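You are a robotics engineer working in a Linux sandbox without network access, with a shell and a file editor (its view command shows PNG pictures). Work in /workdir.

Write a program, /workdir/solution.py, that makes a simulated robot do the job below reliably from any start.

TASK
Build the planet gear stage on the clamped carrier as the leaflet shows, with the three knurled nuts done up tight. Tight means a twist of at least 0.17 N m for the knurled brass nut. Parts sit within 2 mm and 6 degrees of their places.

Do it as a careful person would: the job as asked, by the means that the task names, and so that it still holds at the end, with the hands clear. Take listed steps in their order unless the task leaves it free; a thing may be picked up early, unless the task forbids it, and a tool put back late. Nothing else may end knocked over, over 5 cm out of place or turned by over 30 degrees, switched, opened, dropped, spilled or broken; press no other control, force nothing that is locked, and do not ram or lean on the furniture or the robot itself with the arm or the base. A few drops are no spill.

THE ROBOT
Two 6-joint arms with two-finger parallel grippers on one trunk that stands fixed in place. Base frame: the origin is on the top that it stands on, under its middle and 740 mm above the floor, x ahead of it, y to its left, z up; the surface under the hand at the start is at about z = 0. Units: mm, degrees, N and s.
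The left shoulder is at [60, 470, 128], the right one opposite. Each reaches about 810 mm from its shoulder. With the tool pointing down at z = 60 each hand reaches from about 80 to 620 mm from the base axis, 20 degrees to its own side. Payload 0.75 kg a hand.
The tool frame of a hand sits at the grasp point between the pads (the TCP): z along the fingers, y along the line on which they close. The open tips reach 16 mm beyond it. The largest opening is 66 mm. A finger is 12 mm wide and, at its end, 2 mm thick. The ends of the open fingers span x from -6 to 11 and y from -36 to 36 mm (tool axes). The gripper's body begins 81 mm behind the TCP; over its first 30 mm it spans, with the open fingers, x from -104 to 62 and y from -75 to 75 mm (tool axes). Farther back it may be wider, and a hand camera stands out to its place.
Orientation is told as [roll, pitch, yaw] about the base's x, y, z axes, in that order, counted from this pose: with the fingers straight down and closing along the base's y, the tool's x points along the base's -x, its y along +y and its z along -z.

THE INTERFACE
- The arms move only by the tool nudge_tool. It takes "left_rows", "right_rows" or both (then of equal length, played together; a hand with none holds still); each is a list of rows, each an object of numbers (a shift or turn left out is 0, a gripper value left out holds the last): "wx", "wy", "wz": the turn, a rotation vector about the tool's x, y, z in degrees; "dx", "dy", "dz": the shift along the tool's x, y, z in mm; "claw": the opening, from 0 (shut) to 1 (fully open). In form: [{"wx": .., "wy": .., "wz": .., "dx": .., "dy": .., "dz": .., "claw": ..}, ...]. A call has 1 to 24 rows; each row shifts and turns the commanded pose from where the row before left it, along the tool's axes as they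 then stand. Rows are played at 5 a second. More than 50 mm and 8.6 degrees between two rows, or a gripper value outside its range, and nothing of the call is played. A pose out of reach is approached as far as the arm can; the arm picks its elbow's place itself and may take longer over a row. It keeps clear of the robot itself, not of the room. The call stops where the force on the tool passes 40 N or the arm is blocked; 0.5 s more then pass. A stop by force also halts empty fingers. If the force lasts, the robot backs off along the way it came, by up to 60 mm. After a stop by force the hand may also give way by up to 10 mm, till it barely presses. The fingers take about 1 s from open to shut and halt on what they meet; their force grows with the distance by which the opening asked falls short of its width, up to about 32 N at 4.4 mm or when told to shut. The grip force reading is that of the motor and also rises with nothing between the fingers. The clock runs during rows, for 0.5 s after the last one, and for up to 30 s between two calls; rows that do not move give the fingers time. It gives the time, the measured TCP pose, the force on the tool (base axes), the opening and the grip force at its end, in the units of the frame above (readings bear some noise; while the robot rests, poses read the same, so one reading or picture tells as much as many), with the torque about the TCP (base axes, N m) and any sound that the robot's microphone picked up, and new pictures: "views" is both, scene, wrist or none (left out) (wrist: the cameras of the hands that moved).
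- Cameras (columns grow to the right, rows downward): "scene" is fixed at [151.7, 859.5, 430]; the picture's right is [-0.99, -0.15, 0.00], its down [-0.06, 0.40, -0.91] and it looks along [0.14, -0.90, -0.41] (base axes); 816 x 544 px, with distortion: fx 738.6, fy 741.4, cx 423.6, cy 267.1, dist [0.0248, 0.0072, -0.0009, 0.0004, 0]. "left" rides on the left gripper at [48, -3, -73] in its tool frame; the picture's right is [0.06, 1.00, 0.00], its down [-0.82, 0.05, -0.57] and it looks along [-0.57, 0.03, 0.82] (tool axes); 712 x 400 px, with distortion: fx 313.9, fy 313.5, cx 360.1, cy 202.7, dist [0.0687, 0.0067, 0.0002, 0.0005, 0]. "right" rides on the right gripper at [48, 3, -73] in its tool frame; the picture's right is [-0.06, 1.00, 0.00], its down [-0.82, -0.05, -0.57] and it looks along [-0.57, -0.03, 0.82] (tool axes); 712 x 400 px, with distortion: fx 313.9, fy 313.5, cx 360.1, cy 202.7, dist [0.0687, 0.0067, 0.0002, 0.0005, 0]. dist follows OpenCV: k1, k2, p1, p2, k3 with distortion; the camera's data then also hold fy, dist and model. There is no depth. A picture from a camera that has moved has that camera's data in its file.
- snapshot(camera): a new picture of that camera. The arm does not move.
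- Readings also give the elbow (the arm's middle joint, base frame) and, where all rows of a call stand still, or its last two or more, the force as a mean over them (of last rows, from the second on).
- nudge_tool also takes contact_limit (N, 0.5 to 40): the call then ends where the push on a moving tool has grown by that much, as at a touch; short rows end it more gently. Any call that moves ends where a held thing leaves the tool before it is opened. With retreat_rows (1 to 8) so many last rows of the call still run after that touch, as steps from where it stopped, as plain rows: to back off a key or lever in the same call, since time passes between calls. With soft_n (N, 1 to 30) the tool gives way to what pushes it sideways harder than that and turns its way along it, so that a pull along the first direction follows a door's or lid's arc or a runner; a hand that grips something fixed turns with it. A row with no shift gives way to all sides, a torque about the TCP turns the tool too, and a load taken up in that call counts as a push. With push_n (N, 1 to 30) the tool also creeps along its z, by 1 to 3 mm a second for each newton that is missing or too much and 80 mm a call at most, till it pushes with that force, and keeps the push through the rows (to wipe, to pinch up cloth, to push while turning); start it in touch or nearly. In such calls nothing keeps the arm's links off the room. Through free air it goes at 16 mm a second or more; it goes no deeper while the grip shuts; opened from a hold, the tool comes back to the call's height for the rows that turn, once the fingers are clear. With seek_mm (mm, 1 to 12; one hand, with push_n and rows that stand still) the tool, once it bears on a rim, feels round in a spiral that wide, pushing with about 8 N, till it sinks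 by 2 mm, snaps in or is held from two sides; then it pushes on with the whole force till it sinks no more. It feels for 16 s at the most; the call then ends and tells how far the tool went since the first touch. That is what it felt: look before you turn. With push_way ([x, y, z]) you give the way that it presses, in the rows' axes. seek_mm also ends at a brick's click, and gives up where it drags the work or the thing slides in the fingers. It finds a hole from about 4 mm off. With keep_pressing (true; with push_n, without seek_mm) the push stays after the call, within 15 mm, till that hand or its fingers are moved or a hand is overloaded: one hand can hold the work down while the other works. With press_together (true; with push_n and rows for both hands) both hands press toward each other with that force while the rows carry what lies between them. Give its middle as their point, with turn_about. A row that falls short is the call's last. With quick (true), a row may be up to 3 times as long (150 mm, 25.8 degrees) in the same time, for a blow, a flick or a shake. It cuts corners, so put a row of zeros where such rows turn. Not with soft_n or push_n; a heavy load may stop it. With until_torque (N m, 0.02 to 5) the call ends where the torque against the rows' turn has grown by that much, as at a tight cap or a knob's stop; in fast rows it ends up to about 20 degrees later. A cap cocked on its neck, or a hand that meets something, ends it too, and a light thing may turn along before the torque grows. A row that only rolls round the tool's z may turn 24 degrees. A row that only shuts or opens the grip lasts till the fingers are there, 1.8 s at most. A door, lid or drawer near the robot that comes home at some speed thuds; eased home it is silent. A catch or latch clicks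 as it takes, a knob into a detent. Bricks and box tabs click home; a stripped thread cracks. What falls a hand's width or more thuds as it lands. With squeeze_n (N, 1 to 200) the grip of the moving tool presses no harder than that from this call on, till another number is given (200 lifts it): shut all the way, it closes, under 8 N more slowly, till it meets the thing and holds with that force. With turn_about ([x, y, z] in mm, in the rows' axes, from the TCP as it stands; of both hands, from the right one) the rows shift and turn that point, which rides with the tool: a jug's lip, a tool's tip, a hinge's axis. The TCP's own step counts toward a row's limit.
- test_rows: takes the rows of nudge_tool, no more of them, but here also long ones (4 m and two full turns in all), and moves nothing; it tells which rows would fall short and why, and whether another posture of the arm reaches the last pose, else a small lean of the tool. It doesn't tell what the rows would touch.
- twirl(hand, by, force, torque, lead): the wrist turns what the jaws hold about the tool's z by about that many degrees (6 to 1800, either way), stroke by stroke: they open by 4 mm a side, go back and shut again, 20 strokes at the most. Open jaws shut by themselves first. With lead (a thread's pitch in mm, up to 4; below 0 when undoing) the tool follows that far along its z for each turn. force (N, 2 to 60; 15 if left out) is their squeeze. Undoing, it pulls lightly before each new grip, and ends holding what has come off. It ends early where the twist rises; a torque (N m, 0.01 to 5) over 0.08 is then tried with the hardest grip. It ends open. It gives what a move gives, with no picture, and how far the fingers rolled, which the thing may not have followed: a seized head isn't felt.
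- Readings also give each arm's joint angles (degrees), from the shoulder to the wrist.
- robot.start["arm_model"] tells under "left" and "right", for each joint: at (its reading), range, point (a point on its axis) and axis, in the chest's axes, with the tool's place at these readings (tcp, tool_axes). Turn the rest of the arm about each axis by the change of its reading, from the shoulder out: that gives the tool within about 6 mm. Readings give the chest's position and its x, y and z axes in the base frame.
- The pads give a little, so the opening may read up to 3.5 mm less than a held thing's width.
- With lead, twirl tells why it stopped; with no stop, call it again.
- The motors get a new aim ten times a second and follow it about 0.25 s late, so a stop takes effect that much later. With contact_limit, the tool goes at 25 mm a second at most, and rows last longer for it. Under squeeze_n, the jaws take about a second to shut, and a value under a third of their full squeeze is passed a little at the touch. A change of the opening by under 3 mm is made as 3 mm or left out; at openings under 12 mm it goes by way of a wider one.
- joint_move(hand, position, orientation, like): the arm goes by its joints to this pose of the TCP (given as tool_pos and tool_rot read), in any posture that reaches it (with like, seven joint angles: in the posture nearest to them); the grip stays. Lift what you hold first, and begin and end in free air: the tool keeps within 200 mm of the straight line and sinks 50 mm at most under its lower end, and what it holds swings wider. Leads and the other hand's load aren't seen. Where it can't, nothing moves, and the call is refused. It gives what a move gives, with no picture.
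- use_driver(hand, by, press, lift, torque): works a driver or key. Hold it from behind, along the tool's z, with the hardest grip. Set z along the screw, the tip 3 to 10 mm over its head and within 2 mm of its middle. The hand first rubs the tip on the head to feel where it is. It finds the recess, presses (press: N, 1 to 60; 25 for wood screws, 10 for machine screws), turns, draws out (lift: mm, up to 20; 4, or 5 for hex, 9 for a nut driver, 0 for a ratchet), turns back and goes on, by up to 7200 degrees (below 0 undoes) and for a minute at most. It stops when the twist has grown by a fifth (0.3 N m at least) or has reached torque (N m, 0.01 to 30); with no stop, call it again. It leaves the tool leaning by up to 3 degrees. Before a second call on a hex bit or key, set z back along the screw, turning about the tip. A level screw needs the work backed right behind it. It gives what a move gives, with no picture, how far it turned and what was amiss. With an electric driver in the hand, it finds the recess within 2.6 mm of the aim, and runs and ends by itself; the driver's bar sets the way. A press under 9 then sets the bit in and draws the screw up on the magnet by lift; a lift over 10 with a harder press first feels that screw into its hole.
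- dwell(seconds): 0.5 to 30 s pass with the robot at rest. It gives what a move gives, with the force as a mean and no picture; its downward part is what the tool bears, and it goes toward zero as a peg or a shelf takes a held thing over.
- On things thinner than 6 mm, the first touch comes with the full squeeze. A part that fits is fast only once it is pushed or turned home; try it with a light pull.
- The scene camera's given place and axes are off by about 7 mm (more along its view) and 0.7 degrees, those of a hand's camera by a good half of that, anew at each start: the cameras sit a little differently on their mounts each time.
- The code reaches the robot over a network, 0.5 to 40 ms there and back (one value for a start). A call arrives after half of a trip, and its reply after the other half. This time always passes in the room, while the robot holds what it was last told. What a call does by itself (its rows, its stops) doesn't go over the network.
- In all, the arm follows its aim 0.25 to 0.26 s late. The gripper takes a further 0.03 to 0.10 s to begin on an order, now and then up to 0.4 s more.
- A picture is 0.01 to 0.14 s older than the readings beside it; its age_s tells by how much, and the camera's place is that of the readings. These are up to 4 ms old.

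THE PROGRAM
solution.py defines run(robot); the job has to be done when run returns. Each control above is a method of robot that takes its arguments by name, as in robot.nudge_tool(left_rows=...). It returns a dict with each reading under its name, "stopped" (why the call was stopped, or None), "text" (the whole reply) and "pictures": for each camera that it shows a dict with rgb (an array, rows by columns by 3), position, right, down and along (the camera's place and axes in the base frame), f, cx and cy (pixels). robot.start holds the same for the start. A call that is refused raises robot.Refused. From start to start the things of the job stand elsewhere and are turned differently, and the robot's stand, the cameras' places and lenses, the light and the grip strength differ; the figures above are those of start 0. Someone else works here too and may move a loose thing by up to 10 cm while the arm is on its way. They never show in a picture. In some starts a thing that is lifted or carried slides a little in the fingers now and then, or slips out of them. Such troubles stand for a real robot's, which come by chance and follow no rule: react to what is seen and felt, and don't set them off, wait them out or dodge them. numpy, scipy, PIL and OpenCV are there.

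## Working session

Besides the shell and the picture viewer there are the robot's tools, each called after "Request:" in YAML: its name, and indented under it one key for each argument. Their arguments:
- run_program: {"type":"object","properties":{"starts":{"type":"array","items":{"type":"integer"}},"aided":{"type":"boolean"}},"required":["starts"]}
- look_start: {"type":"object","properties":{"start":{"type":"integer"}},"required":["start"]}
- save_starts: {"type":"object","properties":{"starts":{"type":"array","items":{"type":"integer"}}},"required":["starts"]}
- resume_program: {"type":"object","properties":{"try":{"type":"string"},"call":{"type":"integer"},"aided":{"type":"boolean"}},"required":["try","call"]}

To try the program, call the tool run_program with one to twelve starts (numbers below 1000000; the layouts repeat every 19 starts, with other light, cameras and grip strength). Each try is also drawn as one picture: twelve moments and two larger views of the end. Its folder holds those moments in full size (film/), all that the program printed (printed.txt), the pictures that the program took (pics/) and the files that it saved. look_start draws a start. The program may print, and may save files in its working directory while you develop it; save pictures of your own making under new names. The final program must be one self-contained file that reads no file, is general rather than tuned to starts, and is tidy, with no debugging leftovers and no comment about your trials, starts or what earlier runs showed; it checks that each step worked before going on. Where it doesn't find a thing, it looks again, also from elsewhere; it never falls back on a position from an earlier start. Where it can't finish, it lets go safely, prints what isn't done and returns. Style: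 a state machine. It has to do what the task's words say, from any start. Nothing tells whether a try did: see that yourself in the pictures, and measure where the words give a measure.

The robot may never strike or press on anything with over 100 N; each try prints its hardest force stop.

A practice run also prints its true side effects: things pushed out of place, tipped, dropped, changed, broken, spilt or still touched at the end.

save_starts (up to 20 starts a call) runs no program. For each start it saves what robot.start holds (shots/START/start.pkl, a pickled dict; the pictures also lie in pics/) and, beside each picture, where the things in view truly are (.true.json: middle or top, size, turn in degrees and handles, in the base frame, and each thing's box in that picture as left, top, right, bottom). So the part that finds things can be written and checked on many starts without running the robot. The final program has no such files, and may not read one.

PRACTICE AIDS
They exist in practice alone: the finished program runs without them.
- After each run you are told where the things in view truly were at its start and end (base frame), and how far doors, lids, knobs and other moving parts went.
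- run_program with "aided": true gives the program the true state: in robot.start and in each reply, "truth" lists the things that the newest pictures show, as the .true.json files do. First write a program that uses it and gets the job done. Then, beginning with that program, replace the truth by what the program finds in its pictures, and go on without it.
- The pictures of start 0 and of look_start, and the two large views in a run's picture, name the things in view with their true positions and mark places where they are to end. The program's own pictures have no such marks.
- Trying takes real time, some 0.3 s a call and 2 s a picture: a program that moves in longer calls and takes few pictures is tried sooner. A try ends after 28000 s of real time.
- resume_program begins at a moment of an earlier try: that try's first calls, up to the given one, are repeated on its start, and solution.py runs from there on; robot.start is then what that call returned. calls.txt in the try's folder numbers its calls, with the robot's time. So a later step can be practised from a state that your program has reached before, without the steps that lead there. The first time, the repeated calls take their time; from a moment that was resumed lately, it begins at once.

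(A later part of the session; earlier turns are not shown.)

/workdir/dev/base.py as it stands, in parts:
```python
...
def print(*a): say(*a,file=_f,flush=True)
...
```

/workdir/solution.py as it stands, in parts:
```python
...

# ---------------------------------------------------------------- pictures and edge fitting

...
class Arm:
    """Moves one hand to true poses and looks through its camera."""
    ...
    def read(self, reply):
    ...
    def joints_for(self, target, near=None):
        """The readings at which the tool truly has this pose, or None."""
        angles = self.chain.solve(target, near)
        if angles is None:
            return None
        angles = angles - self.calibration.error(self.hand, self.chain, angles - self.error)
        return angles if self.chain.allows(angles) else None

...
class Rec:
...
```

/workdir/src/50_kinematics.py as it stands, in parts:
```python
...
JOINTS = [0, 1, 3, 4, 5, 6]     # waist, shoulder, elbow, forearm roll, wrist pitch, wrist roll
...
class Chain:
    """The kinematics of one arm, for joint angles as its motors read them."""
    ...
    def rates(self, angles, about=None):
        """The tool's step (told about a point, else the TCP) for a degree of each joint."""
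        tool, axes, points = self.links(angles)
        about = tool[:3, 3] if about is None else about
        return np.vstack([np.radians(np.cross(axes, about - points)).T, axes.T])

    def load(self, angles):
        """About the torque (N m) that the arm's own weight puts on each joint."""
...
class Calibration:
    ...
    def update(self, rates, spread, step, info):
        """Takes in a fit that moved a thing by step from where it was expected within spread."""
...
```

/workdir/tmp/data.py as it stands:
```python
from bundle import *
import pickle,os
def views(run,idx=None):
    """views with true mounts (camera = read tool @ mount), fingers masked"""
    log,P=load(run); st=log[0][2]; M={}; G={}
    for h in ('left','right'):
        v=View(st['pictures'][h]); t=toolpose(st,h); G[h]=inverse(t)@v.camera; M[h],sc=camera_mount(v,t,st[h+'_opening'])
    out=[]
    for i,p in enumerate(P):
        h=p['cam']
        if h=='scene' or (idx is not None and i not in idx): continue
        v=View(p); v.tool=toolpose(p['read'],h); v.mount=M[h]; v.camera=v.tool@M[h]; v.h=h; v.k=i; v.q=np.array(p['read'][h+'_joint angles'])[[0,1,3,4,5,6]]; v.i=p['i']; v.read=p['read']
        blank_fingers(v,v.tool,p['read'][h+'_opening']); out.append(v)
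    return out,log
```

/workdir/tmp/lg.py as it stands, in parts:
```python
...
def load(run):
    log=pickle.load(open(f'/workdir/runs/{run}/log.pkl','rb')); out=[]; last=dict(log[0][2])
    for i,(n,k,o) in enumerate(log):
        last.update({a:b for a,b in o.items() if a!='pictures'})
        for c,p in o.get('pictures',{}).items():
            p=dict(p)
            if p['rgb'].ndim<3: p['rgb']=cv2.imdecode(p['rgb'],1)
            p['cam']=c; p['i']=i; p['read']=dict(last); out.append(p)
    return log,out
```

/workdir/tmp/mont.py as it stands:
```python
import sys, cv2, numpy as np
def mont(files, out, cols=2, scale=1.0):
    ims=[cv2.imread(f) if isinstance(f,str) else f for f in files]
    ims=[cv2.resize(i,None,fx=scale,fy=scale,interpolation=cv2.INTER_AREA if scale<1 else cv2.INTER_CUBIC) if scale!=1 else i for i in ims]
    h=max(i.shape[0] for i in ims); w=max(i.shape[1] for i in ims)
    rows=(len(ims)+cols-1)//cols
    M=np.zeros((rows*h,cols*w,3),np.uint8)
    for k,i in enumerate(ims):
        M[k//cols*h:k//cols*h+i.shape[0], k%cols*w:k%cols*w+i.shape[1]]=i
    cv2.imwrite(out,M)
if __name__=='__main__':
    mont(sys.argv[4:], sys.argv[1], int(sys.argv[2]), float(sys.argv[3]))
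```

```bash
cd /workdir && cat > tmp/kp.py <<'E'
from data import *
def tau(ch,o,h):
    q=np.array(o[h+'_joint angles'])[JOINTS]; Jm=ch.rates(q); Jm[:3]*=180/np.pi/1000
    return q,Jm.T@np.r_[o[h+'_wrist_force'],o[h+'_wrist_torque']]
if __name__=='__main__':
  for run,h in (('005_start10','left'),('005_start13','right')):
    log=pickle.load(open(f'runs/{run}/log.pkl','rb')); ch=Chain(log[0][2],h)
    D=[(np.array(a['cq']),*tau(ch,o,h)) for n,a,o in log if 'cq' in a]
    C,Q,T=map(np.array,zip(*D))
    for j in range(6):
        ii=slice(23*j,23*j+23); x=(C-Q)[ii,j]; k,b=np.polyfit(x,T[ii,j],1); print(run,j,'kp %.2f Nm/deg (%.0f) b %.2f res %.3f'%(k,k*57.3,b,np.std(T[ii,j]-k*x-b)),'range',T[ii,j].min().round(2),T[ii,j].max().round(2))
        if j in (1,2): print(T[ii,j])
E
python tmp/kp.py
```

```text
005_start10 0 kp -0.36 Nm/deg (-21) b 0.03 res 0.208 range -0.41 0.68
005_start10 1 kp -0.02 Nm/deg (-1) b 0.28 res 1.099 range -1.95 1.92
[-1.26  1.33  0.23  0.4   0.95  1.31  0.47 -1.04  1.28  0.55  1.92 -0.99  0.74  1.42 -1.11 -0.23 -1.68  0.97  0.79 -1.95  1.52  0.33  1.16]
005_start10 2 kp -0.40 Nm/deg (-23) b -0.59 res 2.045 range -3.35 2.41
[-2.91  1.56 -3.24 -1.27  0.67 -2.41 -3.35  2.31  0.7   2.1  -0.41 -0.08  2.34  0.12  1.78 -2.2  -2.2  -0.9   2.41 -0.72 -3.14 -3.    2.3 ]
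005_start10 3 kp -0.38 Nm/deg (-22) b 0.03 res 0.127 range -0.31 0.3
005_start10 4 kp -2.79 Nm/deg (-160) b 0.18 res 1.232 range -2.26 2.31
005_start10 5 kp -0.04 Nm/deg (-2) b -0.00 res 0.015 range -0.05 0.02
005_start13 0 kp -0.14 Nm/deg (-8) b -0.00 res 0.201 range -0.29 0.46
005_start13 1 kp -0.83 Nm/deg (-48) b -0.66 res 0.587 range -1.57 1.4
[-1.06 -1.57 -0.38  0.05 -0.61  0.01  0.74  0.48  0.43  1.12  0.74  0.66  0.76  0.68  1.38 -0.18  0.85 -0.88 -0.25 -0.1   0.74 -0.94  1.4 ]
005_start13 2 kp -5.48 Nm/deg (-314) b -2.28 res 1.309 range -2.81 3.0
[-2.81 -2.68 -2.76 -2.45  0.03  0.53  3.    2.22  2.68  2.19  2.87  2.52  2.9   2.34  2.55 -0.31 -0.85 -2.64 -0.58 -2.46  0.26 -1.19  1.61]
005_start13 3 kp -0.29 Nm/deg (-16) b -0.06 res 0.124 range -0.3 0.23
005_start13 4 kp -1.96 Nm/deg (-112) b 0.00 res 0.431 range -1.4 1.87
005_start13 5 kp -0.06 Nm/deg (-4) b 0.01 res 0.022 range -0.06 0.06
```

```bash
cd /workdir && cat > tmp/replay.py <<'E'
import pickle,cv2,os,sys,numpy as np
class Stop(BaseException): pass
class Replay:
    class Refused(Exception): pass
    def __init__(s,run,upto=10**9):
        s.d=f'/workdir/runs/{run}'; s.log=pickle.load(open(s.d+'/log.pkl','rb')); s.n=0; s.upto=upto; s.start=s.reply(0)
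    def reply(s,n):
        o=dict(s.log[n][2]); f=lambda c:s.d+'/pics/%03d_%s.png'%(n+(n>0),c)
        o['pictures']={c:{**p,'rgb':cv2.imread(f(c))[...,::-1].copy()} for c,p in o['pictures'].items()}; return o
    def __getattr__(s,name):
        if name.startswith('__'): raise AttributeError(name)
        def f(**k):
            s.n+=1
            if s.n>=len(s.log) or s.n>s.upto: raise Stop()
            if s.log[s.n][0]!=name: print('replay differs at',s.n,name,s.log[s.n][0]); raise Stop()
            return s.reply(s.n)
        return f
def module(path):
    import types; m=types.ModuleType('sol'); sys.modules['sol']=m; exec(compile(open(path).read(),path,'exec'),m.__dict__); return m
E
cat > tmp/gos.py <<'E'
from replay import *
out=[]
for s in (0,13,10,4):
    os.makedirs(f'/tmp/rp/start{s}',exist_ok=True); os.chdir(f'/tmp/rp/start{s}')
    m=module(f'/workdir/runs/006_start{s}/solution.py'); m.trace=lambda *a:None; m.shot=lambda *a:None; m.Rec.save=lambda s:None
    go=m.Arm.go
    def g(self,*a,go=go,**k):
        q0,c0,s0=self.angles.copy(),self.command.copy(),self.slack.copy(); goal=self.joints_for(a[0]); r=go(self,*a,**k)
        out.append(dict(s=s,n=m.Rec.now.n,h=self.hand,q0=q0,c0=c0,s0=s0,goal=goal,q=self.angles.copy(),c=self.command.copy(),load=self.chain.load(self.angles),pace=k.get('pace',40),J=self.chain.rates(self.angles),held=self.opening)); return r
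    m.Arm.go=g
    try: m.run(Replay(f'006_start{s}',70))
    except Stop: pass
pickle.dump(out,open('/workdir/tmp/gos.pkl','wb'))
E
python tmp/gos.py; python - <<'E'
import pickle,numpy as np
np.set_printoptions(precision=1,suppress=True,linewidth=200,formatter={'float':lambda x:'%5.1f'%x})
for d in pickle.load(open('/workdir/tmp/gos.pkl','rb')):
    if d['s']==0 and 7<d['n']<49:
        j=[1,2,4]; print(d['n'],d['h'][0],'L%.1f'%d['load'][1],'want',(d['goal']-d['q0'])[j],'dcmd',(d['c']-d['c0'])[j],'miss',(d['q']-d['goal'])[j],'cmd-q',(d['c']-d['q'])[j],'xyz',(d['J']@(d['q']-d['goal']))[:3])
E
```

```text
2.1224656105041504[ WARN:0@2.548] global loadsave.cpp:275 findDecoder imread_('/workdir/runs/006_start0/pics/007_left.png'): can't open/read file: check file path/integrity
Traceback (most recent call last):
  File "/workdir/tmp/gos.py", line 11, in <module>
    try: m.run(Replay(f'006_start{s}',70))
         ~~~~~^^^^^^^^^^^^^^^^^^^^^^^^^^^^
  File "/workdir/runs/006_start0/solution.py", line 866, in run
    a.go(reachable(a,pose(rot([0,0,bearing_of(out)])@TOOL_DOWN,c-back*out+UP*z)),look=True); x.see_carrier(a,a.view())
    ~~~~^^^^^^^^^^^^^^^^^^^^^^^^^^^^^^^^^^^^^^^^^^^^^^^^^^^^^^^^^^^^^^^^^^^^^^^^^^^^^^^^^^^
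  File "/workdir/tmp/gos.py", line 8, in g
    q0,c0,s0=self.angles.copy(),self.command.copy(),self.slack.copy(); goal=self.joints_for(a[0]); r=go(self,*a,**k)
                                                                                                     ~~^^^^^^^^^^^^^
  File "/workdir/runs/006_start0/solution.py", line 675, in go
    reply, whole = self.nudge(rows + [{}] * bool(views), **views, **options)
                   ~~~~~~~~~~^^^^^^^^^^^^^^^^^^^^^^^^^^^^^^^^^^^^^^^^^^^^^^^
  File "/workdir/runs/006_start0/solution.py", line 649, in nudge
    reply = self.robot.nudge_tool(**{f'{self.hand}_rows': rows}, **options)
  File "/workdir/runs/006_start0/solution.py", line 745, in f
    o=getattr(s.r,n)(**k); s.n+=1; s.log.append((n,k,s.strip(o))); s.t=o.get('t',s.t); s.last.update(o); return o
  File "/workdir/tmp/replay.py", line 16, in f
    return s.reply(s.n)
           ~~~~~~~^^^^^
  File "/workdir/tmp/replay.py", line 9, in reply
    o['pictures']={c:{**p,'rgb':cv2.imread(f(c))[...,::-1].copy()} for c,p in o['pictures'].items()}; return o
                                ~~~~~~~~~~~~~~~~^^^^^^^^^^
TypeError: 'NoneType' object is not subscriptable
Traceback (most recent call last):
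  File "<stdin>", line 3, in <module>
FileNotFoundError: [Errno 2] No such file or directory: '/workdir/tmp/gos.pkl'
```

```bash
cd /workdir && ls runs/006_start0/pics | grep png | head -20 | tr '\n' ' '; ls runs/006_start0/pics | wc -l; head -12 runs/006_start0/calls.txt | tr '\n' ';'; python - <<'E'
import pickle
log=pickle.load(open('/workdir/runs/006_start0/log.pkl','rb')); print([(i,list(o['pictures'])) for i,(n,k,o) in enumerate(log[:16])]); print(sum(len(o['pictures']) for n,k,o in log)); print(log[3][2]['text'][-500:])
E
```

```text
000_left.png 000_right.png 000_scene.png 004_right.png 005_right.png 008_left.png 009_left.png 013_right.png 014_right.png 015_right.png 017_right.png 018_right.png 020_right.png 022_right.png 023_right.png 024_right.png 026_right.png 027_right.png 028_right.png 029_right.png 208
1 3.6 s nudge_tool;2 5.8 s nudge_tool;3 8.3 s nudge_tool;4 10.6 s nudge_tool;5 13.5 s nudge_tool;6 16.5 s nudge_tool;7 18.6 s nudge_tool;8 26.9 s nudge_tool;9 30.3 s nudge_tool;10 31.8 s nudge_tool;11 33.5 s nudge_tool;12 35.0 s nudge_tool;[(0, ['scene', 'right', 'left']), (1, []), (2, []), (3, ['right']), (4, ['right']), (5, []), (6, ['left']), (7, ['left']), (8, []), (9, ['right']), (10, ['right']), (11, ['right']), (12, ['right']), (13, ['right']), (14, []), (15, ['right'])]
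104
, 83.7, -7.2]
left_elbow: [14.1, 481.1, 430.1]
right_tool_pos: [268.8, -138.7, 201.2]
right_tool_rot: [-0.8, 0.6, 57.5]
right_wrist_force: [-3.9, -8.2, -3.9]
right_wrist_torque: [0.17, -0.1, -0.04]
right_opening: 66.0
right_grasp_force: 0.0
right_joint angles: [58.2, 6.7, 0.0, 86.8, -0.8, 87.1, 0.6]
right_elbow: [110.2, -389.9, 419.0]
right joints allow a turn about the tool's z of: [170.0, -170.0]
chest position: [0.3, -0.1, 127.9]
chest axes: [[1.0, 0.0, 0.0], [0.0, 1.0, 0.0], [0.0, 0.0, 1.0]]
```

```bash
cd /workdir && python - <<'E'
s=open('tmp/replay.py').read()
s=s.replace("s.upto=upto; s.start=s.reply(0)","""s.upto=upto
        import glob; s.files={}
        for c in ('scene','left','right'):
            F=sorted(glob.glob(s.d+f'/pics/*_{c}.png'),key=lambda f:int(os.path.basename(f).split('_')[0])); N=[i for i,l in enumerate(s.log) if c in l[2]['pictures']]
            s.files.update({(i,c):f for i,f in zip(N,F)})
        s.start=s.reply(0)""").replace("f=lambda c:s.d+'/pics/%03d_%s.png'%(n+(n>0),c)","f=lambda c:s.files[n,c]")
open('tmp/replay.py','w').write(s)
E
python tmp/gos.py >/dev/null; python - <<'E'
import pickle,numpy as np
np.set_printoptions(precision=1,suppress=True,linewidth=200,formatter={'float':lambda x:'%5.1f'%x})
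for d in pickle.load(open('/workdir/tmp/gos.pkl','rb')):
    if d['s']==0 and 7<d['n']<49:
        j=[1,2,4]; print(d['n'],d['h'][0],'L%.1f'%d['load'][1],'want',(d['goal']-d['q0'])[j],'dcmd',(d['c']-d['c0'])[j],'miss',(d['q']-d['goal'])[j],'cmd-q',(d['c']-d['q'])[j],'xyz',(d['J']@(d['q']-d['goal']))[:3])
E
```

```text
8 l L2.1 want [-56.2  58.1  -2.9] dcmd [-57.8  58.6  -2.9] miss [ -0.9   0.6  -0.9] cmd-q [ -0.6   0.2   0.3] xyz [ -0.8  -1.0   1.0]
9 r L7.0 want [ 54.0 -54.5   1.9] dcmd [ 55.1 -55.0   1.9] miss [  0.7  -0.7   0.8] cmd-q [  0.1  -0.0  -0.2] xyz [ -3.6   0.7  -3.3]
10 r L7.0 want [  1.3   8.0 -10.1] dcmd [  1.8   8.5 -10.1] miss [  0.7  -0.5   0.2] cmd-q [ -0.1   0.9  -0.5] xyz [  0.7   0.4  -4.1]
11 r L7.0 want [  0.8   2.7  -3.9] dcmd [  1.5   2.7  -3.9] miss [  0.7   0.4  -0.4] cmd-q [ -0.1   0.6  -0.1] xyz [  0.1  -1.9  -8.4]
12 r L7.0 want [ -0.7  -0.4   0.4] dcmd [ -1.7  -0.9   0.9] miss [  0.6  -0.1   0.6] cmd-q [ -1.7   0.2  -0.2] xyz [ -0.5  -2.6  -4.5]
13 r L7.0 want [ -0.5   0.1  -0.6] dcmd [ -0.5   0.0  -0.6] miss [ -0.1  -0.1   0.0] cmd-q [ -1.6   0.2  -0.3] xyz [  0.2   0.4   1.0]
15 r L6.9 want [ -3.5  -9.9  13.3] dcmd [ -3.6 -10.0  13.8] miss [ -0.1   0.5   0.1] cmd-q [ -1.5  -0.4   0.2] xyz [ -2.4  -1.3  -1.9]
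16 r L6.7 want [ -3.2   6.7  -3.6] dcmd [ -3.2   7.2  -4.1] miss [ -0.1  -0.5   0.1] cmd-q [ -1.4   0.6  -0.4] xyz [  1.7   1.0   3.4]
17 r L6.7 want [  1.5   5.2  -6.6] dcmd [  3.2   5.2  -6.6] miss [  0.2  -0.1   0.1] cmd-q [  0.1   0.8  -0.5] xyz [ -0.1   0.1  -0.9]
18 r L6.7 want [  0.6   0.7  -1.2] dcmd [  0.8   0.7  -1.2] miss [ -0.0   0.3  -0.1] cmd-q [  0.3   0.5  -0.5] xyz [ -0.3  -0.9  -1.0]
19 r L6.7 want [  0.1  -0.4   0.3] dcmd [  0.1  -0.6   0.7] miss [ -0.0   0.5  -0.3] cmd-q [  0.3  -0.2   0.3] xyz [ -0.3  -1.3  -2.2]
20 r L6.7 want [ -0.1  -0.2  -0.0] dcmd [  0.0  -0.2   0.0] miss [  0.2  -0.1   0.2] cmd-q [  0.2  -0.2   0.1] xyz [ -0.4  -0.5  -1.4]
21 r L6.7 want [ -0.2   0.1  -0.3] dcmd [ -1.8   0.0  -0.6] miss [ -0.2  -0.1  -0.4] cmd-q [ -1.1  -0.2   0.2] xyz [  0.2   2.4   2.2]
22 r L6.7 want [  0.3  -0.0   0.5] dcmd [  1.8   0.0   0.6] miss [ -0.0  -0.1  -0.0] cmd-q [  0.3  -0.1   0.3] xyz [ -0.9   1.0   0.4]
25 r L6.8 want [ -2.6  -4.6   7.1] dcmd [ -3.4  -4.8   7.3] miss [  1.5  -0.0   0.9] cmd-q [ -2.5  -0.3  -0.8] xyz [ -3.0  -3.2 -12.4]
26 r L6.7 want [ -1.7  -6.1   7.7] dcmd [ -1.7  -6.1   7.7] miss [ -0.2   0.3  -0.5] cmd-q [ -2.3  -0.6  -0.2] xyz [ -1.6   1.7  -0.0]
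27 r L2.1 want [-50.9  51.0  -3.4] dcmd [-51.1  51.5  -3.9] miss [ -1.4  -1.0   0.1] cmd-q [ -1.1   0.8  -0.8] xyz [ -0.0   4.3  11.6]
28 l L5.9 want [ 40.3 -31.6 -15.1] dcmd [ 41.5 -32.1 -15.1] miss [  0.4  -0.3   0.6] cmd-q [  0.2   0.0  -0.2] xyz [ -3.2  -1.7  -1.7]
29 l L6.0 want [  3.3   5.4  -9.4] dcmd [  3.8   5.9  -9.4] miss [  0.1   0.2  -0.2] cmd-q [  0.6   0.3  -0.0] xyz [ -1.0   0.2  -1.7]
30 l L6.1 want [  1.9   1.7  -3.7] dcmd [  1.9   1.7  -3.7] miss [  0.0  -0.0   0.1] cmd-q [  0.5   0.3  -0.1] xyz [  0.4   0.6  -0.4]
32 l L5.9 want [ -5.5  -8.2  13.7] dcmd [ -7.0  -8.7  14.2] miss [ -0.1   0.6   0.0] cmd-q [ -0.9  -0.8   0.4] xyz [ -1.2   2.4  -2.4]
33 l L7.9 want [ 27.7 -46.0  18.9] dcmd [ 29.2 -46.0  18.9] miss [  0.8  -1.3   0.6] cmd-q [ -0.1   0.5  -0.2] xyz [  3.1   0.3  -1.1]
34 l L7.8 want [ -0.9   8.5  -7.5] dcmd [ -2.6   9.0  -8.0] miss [ -0.2  -0.2   0.0] cmd-q [ -1.6   1.2  -0.8] xyz [  1.2  -0.0   3.4]
35 l L7.9 want [  0.4   1.7  -1.7] dcmd [  2.1   1.7  -1.7] miss [  0.1   0.1  -0.2] cmd-q [ -0.0   1.1  -0.5] xyz [ -0.1  -0.7  -1.1]
38 l L7.9 want [ -0.8  -7.1   7.9] dcmd [ -1.8  -7.3   8.2] miss [  0.3   0.1   0.3] cmd-q [ -1.3  -0.3   0.1] xyz [ -2.1   0.3  -3.7]
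39 l L8.0 want [  1.5 -10.0   8.5] dcmd [  3.4 -10.0   8.5] miss [  0.2  -0.4   0.2] cmd-q [  0.4   0.1  -0.1] xyz [ -0.5  -0.7  -0.2]
40 l L4.2 want [-47.1  76.6 -23.2] dcmd [-48.8  77.1 -23.7] miss [ -0.6   0.8  -1.2] cmd-q [ -0.7  -0.1   0.6] xyz [ -0.2  -1.0   0.0]
41 l L4.5 want [  5.0   4.9  -8.9] dcmd [  6.6   4.9  -8.9] miss [  0.3   0.1   0.2] cmd-q [  0.6  -0.2   0.3] xyz [ -1.6  -0.3  -2.0]
42 l L4.6 want [  2.3   1.7  -4.6] dcmd [  2.4   1.7  -4.6] miss [  0.2  -0.4   0.3] cmd-q [  0.5   0.2   0.1] xyz [  1.2  -1.4   0.8]
44 l L4.2 want [ -7.2  -8.1  15.3] dcmd [ -8.4  -8.6  15.8] miss [ -0.3   0.7   0.0] cmd-q [ -0.5  -1.0   0.7] xyz [ -3.4   2.0  -1.6]
45 l L7.5 want [ 40.0 -61.4  21.8] dcmd [ 41.2 -61.4  21.8] miss [ -0.5   0.7  -0.1] cmd-q [  1.2  -1.7   0.8] xyz [ -3.2   0.1   1.6]
46 l L7.6 want [  0.9   5.9  -6.8] dcmd [  1.3   6.4  -7.3] miss [  0.6  -0.8  -0.1] cmd-q [  0.9  -0.4   0.4] xyz [  3.2  -1.8  -1.4]
47 l L7.6 want [ -0.5   2.6  -1.9] dcmd [ -1.8   2.6  -1.9] miss [  0.4  -0.4   0.4] cmd-q [ -0.8   0.0  -0.0] xyz [ -0.2   0.1  -2.0]
```

```bash
cd /workdir && for s in 0 13 10 4; do echo == $s; grep "plan\|closed\|held" runs/006_start$s/out.txt | awk '/plan/{printf "\n%s %s %s %s| ",$4,$6,$8,$9} /closed/{printf "o=%s ",$4; c=0} /held/{c++; if(c<=2){ $1="";$2="";$3="";$5=""; sub(/at \[.*/,""); gsub(/ +/," "); printf "%s;",$0}}'; echo; done | cut -c1-150; sed -n '/^30 /,/^32 /p' runs/006_start10/out.txt | cut -c1-170
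```

```text
== 0

pin right 60, 0)| o=8.60  0.80 [-0.2 0.1 -0.5 -0.3 -0.4 -0. ] ; 0.57 [ 0.2 -0. -0. 0.1 0.2 -0. ] ;
pin left 300, -8)| o=8.60  0.59 [-0.3 -0.5 0.4 0.6 -0.9 -0.1] ; 0.61 [-0.2 0.1 0.1 -0.1 -0.2 0. ] ;
pin left 345, 0)| o=8.60  0.82 [-0.5 0.4 0.6 -0.7 -0.6 -0. ] ; 0.83 [-0.1 -0. 0.1 0.1 -0.1 0. ] ;
bush right 30, 0)| o=13.60  0.58 [ 0.2 -0.1 -0.4 -0.7 0.5 0. ] ; 0.71 [-0.8 0.1 0.2 0.1 -1.7 0. ] ;
bush right 60, 0)| o=13.90  0.60 [-0.1 0. -0.3 -0.7 0.6 0. ] ; 0.60 [ 0. -0. -0. 0. 0.1 -0. ] ;
bush left 315, 0)| o=13.90  0.57 [ 0.8 -0.1 -0.8 -0. 1.4 -0. ] ; 0.65 [ 0. 0. -0.1 0.1 0.4 -0. ] ;
planet right 75, 0)| o=32.10  0.66 [ 0.4 -0.1 0.3 -0.1 -0.8 -0. ] ; 0.58 [ 0. -0. -0. -0.1 0. -0. ] ;
planet [ 0.3 -1.| 
planet left 330, -8)| o=32.10  0.60 [-0.2 -0. 0.5 -0.1 -0.5 0. ] ; 0.79 [ 0.1 -0. -0.1 0. 0. -0. ] ;
planet [ -0.2 0.| 
planet left 300, 0)| o=32.10  0.61 [-0.3 -0. 0.7 -0. -0.5 -0. ] ; 0.73 [-0.1 -0. -0. -0. 0. -0. ] ;
planet [ -0.5 0.3| 
== 13

pin left 330, 0)| o=9.00  0.75 [-0.6 0.2 0.4 -0.3 -0.9 -0. ] ; 0.74 [-0.2 -0. 0.1 -0. -0.2 -0. ] ;
pin left 345, 0)| o=9.00  0.67 [-0.2 0.4 0.8 -0.7 -0.9 -0. ] ; 0.69 [-0.2 0. 0.2 -0. -0.2 0. ] ;
pin left 0, 0)| o=9.00  0.82 [-0.2 -0.2 0.3 0.3 -0.1 -0. ] ; 0.78 [-0.1 -0. 0.1 0.1 -0.2 -0. ] ;
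bush right 45, 0)| o=14.10  0.55 [ 0.6 0.1 -0.5 -0.2 0.5 0. ] ; 0.65 [ 0. 0. -0.1 0.1 0. -0. ] ;
bush right 45, -8)| o=14.10  0.56 [-0.2 0.2 -0.2 -0.7 -0.1 0.2] ; 0.62 [ 0.2 0. -0.4 0. 0.3 -0. ] ;
bush left 330, 0)| o=14.10  0.53 [ 0.4 -0.1 0.1 -0.1 1.3 0. ] ; 0.48 [-0.3 -0. 0.2 0.1 -0.2 -0. ] ;
planet left 315, -8)| o=32.40  0.64 [-0.2 0.1 -0.4 0.2 -0.5 -0. ] ; 0.71 [ 0. 0. -0. -0. -0. 0.] ;
planet [-0.1 -0.8 0.| 
planet left 315, 0)| o=32.40  0.54 [-0.4 0.1 0.6 0. -0.3 -0. ] ; 0.70 [-0. -0. -0. -0. -0.2 -0. ] ;
planet [-0.3 -0.3 -0.1| 
planet left 315, 0)| o=32.40  0.58 [-0.3 -0.1 0.5 0.1 -0.4 -0. ] ; 0.54 [-0. 0. -0. -0. 0.3 -0. ] ;
planet [ -0.5 -0.2| 
== 10

pin left 285, -8)| o=8.50  0.80 [-0.1 0.3 0.6 -0.5 -0.6 0.1] ; 0.78 [-0. 0. -0. -0.1 -0. 0. ] ;
pin left 315, -8)| o=8.50  0.81 [-0.3 0.4 -0.4 -0.5 -0.7 0.1] ; 0.77 [-0. -0.1 0. 0. -0. -0. ] ;
pin left 345, 0)| o=8.50  0.82 [-0.3 0.4 -0.2 -0.5 -0.5 0. ] ; 0.85 [-0.1 -0.1 0.1 0.1 -0.2 0. ] ;
bush right 45, -8)| o=13.80  0.61 [ 0.3 0.1 0.4 -0.4 0.8 0.1] ; 0.67 [ 0. 0. 0. 0. -0.1 -0. ] ;
bush left 315, -8)| o=13.80  0.62 [ 1. -0.1 -0.4 0.4 1.6 -0.1] ; 0.70 [ 0.1 -0. -0.3 0. -0.1 -0. ] ;
planet left 315, -8)| o=32.00  0.62 [-0.9 0. 0.5 0.2 -0.7 -0. ] ; 0.72 [-0. 0. 0.1 -0. -0. 0. ] ;
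planet [-0.5 -3.1 -0.5| 
planet left 330, -8)| o=32.00  0.58 [-0.3 0.2 0.3 -0.1 -0.3 0. ] ; 0.76 [-0.1 -0. 0. -0. -0.2 0. ] ;
planet [ -0.1 1.3| 
planet left 315, 0)| o=32.00  0.59 [-0.2 0.1 0.1 -0. -0.6 -0. ] ; 0.60 [-0.1 0. 0.1 -0. -0.1 -0. ] ;
planet [-1. -1.4 -1.| 
== 4

pin left 315, -8)| o=8.70  0.73 [-0.5 0.2 -0.2 -0.2 -0.9 0. ] ; 0.76 [-0.1 -0. 0. -0. -0.1 0. ] ;
pin left 330, -8)| o=8.80  0.66 [-0.7 0.4 1. -0.5 -0.7 0.1] ; 0.65 [-0.3 0.1 0.1 -0.1 -0.3 0.1] ;
pin left 330, 0)| o=8.80  0.75 [-0.5 0.3 0.7 -0.5 -0.4 -0. ] ; 0.63 [ 0. -0. 0.1 -0.1 0.1 -0. ] ;
bush left 315, -8)| o=14.00  0.65 [ 1.1 -0.1 -0.7 0.6 1.6 -0.2] ; 0.58 [ 0. 0.1 -0.1 -0.1 0.1 0. ] ;
bush left 330, -8)| o=14.00  0.60 [ 0.8 -0. -0.7 0.2 1.2 -0. ] ; 0.72 [ 0.1 0. -0.2 -0. 0. 0. ] ;
bush left 330, 0)| o=13.80  0.58 [ 0.5 0.1 -0.1 0.1 1.6 -0. ] ; 0.50 [-0.3 0. 0.3 -0.1 -0.2 0. ] ;
planet left 315, -8)| o=32.20  0.61 [-0.2 -0.1 -0.2 -0. -0.2 -0. ] ; 0.66 [-0.2 0. 0.1 -0.1 -0.6 0. ] ;
planet [-0.2 -3.2 -0.6| 
planet left 315, -8)| o=32.20  0.67 [ 0.2 0.2 0. 0.1 -0.9 -0. ] ; 0.77 [ 0.1 0. -0. -0. 0.2 0. ] ;
planet [ 0.3 -1.5| 
planet left 330, 0)| o=32.20  0.55 [-0.3 0. 0.3 -0.3 -0.2 -0. ] ; 0.61 [-0.2 0. 0. 0. -0.6 0. ] ;
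planet [ 0.2 -1.| 
30 87s carrier 0.52 n559 [-0.6  0.2 -0.6  0.   0.1  0. ]
30 87s held 0.72 n67 [ 0.1 -0.1 -0.   0.1  0.2 -0.1] at [ 6.3  0.2 41.3] axis [-7.6 -0.3] open 8.50
30 87s err [ 2.6  2.2 -1.3  0.1 -0.1  0.3] F [ 11.2 -18.2   0.3] ([365.0, -23.0, 45.0], [26.0, 65.0], 1, -48.0)
31 88s carrier 0.53 n563 [ 0.1 -0.1  0.2 -0.   0.  -0. ]
31 88s held 0.76 n67 [ 0.   0.   0.   0.   0.1 -0. ] at [ 6.4  0.2 41.3] axis [-7.7 -0.3] open 8.50
31 88s err [ 0.5  0.1  0.2  0.2 -0.1 -0.1] F [-0.2  0.1 -4.2] ([363.0, -25.0, 47.0], [28.0, 67.0], 1, -48.0)
32 106s SEEK ["left joints allow a turn about the tool's z of: [170.0, -180.0]", 'the left tool went since the first touch: [0.2, 1.3, -6.8]']
```

```bash
cd /workdir && ls runs/006_start0/ov | tr '\n' ' ' | cut -c1-1500; rm -f tmp/a.png; python - <<'E'
import cv2,sys
sys.path.insert(0,'tmp')
from mont import mont
d='/workdir/runs/006_start0/ov/'
mont([cv2.imread(d+f)[:520,330:1130] for f in ('0022_place.jpg','0063_place.jpg','0133_place.jpg','0137_done.jpg')],'/workdir/tmp/a.png',2)
E
```

```text
0009_part.jpg 0010_part.jpg 0011_part.jpg 0012_part.jpg 0013_part.jpg 0015_held.jpg 0016_place.jpg 0017_place.jpg 0018_place.jpg 0019_place.jpg 0020_place.jpg 0021_place.jpg 0022_place.jpg 0023_place.jpg 0026_done.jpg 0028_part.jpg 0029_part.jpg 0030_part.jpg 0032_held.jpg 0033_place.jpg 0034_place.jpg 0035_place.jpg 0036_place.jpg 0039_done.jpg 0040_part.jpg 0041_part.jpg 0042_part.jpg 0044_held.jpg 0045_place.jpg 0046_place.jpg 0047_place.jpg 0048_place.jpg 0051_done.jpg 0053_part.jpg 0054_part.jpg 0055_part.jpg 0056_part.jpg 0057_part.jpg 0059_held.jpg 0060_place.jpg 0061_place.jpg 0062_place.jpg 0063_place.jpg 0064_place.jpg 0067_done.jpg 0068_part.jpg 0069_part.jpg 0070_part.jpg 0071_part.jpg 0072_part.jpg 0074_held.jpg 0075_place.jpg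 0076_place.jpg 0077_place.jpg 0080_done.jpg 0082_part.jpg 0083_part.jpg 0084_part.jpg 0086_held.jpg 0087_place.jpg 0088_place.jpg 0089_place.jpg 0090_place.jpg 0093_done.jpg 0095_part.jpg 0096_part.jpg 0097_part.jpg 0099_held.jpg 0100_place.jpg 0101_place.jpg 0102_place.jpg 0103_place.jpg 0104_place.jpg 0107_done.jpg 0109_part.jpg 0110_part.jpg 0111_part.jpg 0113_held.jpg 0114_place.jpg 0115_place.jpg 0116_place.jpg 0117_place.jpg 0118_place.jpg 0119_place.jpg 0122_done.jpg 0123_part.jpg 0124_part.jpg 0125_part.jpg 0126_part.jpg 0128_held.jpg 0129_place.jpg 0130_place.jpg 0131_place.jpg 0132_place.jpg 0133_place.jpg 0134_place.jpg 0137_done.jpg 
```

View /workdir/tmp/a.png

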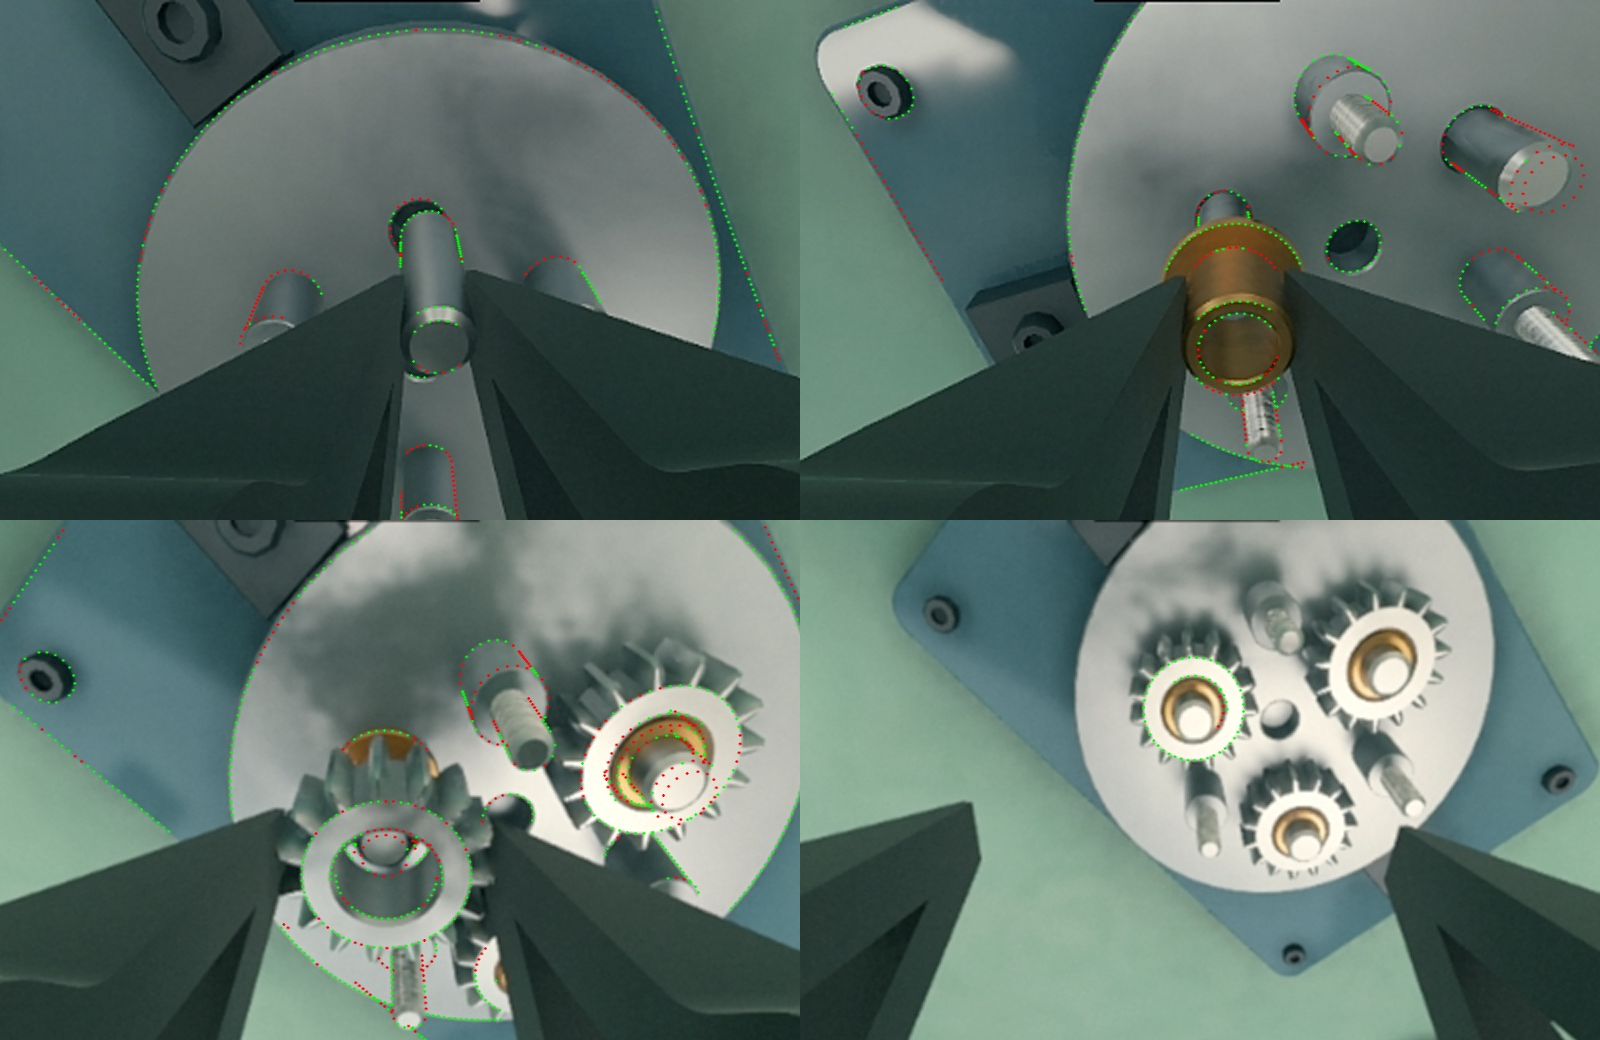

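```bash
cd /workdir; ls; cat mk.sh; wc -l src/* dev/*; ls runs | tail -30
```

```text
dev
mk.sh
pics
runs
shots
solution.py
src
start0
tmp
#!/bin/sh
# usage: mk.sh devfile...  (dev build) 
cd /workdir && cat src/[0-9]*.py "$@" > solution.py && python -c "import ast;ast.parse(open('solution.py').read())"
    9 src/00_head.py
   78 src/10_geometry.py
  247 src/20_edges.py
   47 src/30_fingers.py
   72 src/40_shapes.py
  137 src/50_kinematics.py
  143 src/60_arm.py
  100 dev/base.py
   27 dev/e1.py
   40 dev/e2.py
   29 dev/e3.py
  109 dev/e4.py
   31 dev/rec.py
 1069 total
002_start0
003_start0
003_start1
003_start10
003_start11
003_start14
003_start6
004_start0
004_start1
004_start10
004_start13
005_start0
005_start10
005_start13
005_start8
006_start0
006_start10
006_start13
006_start4
```

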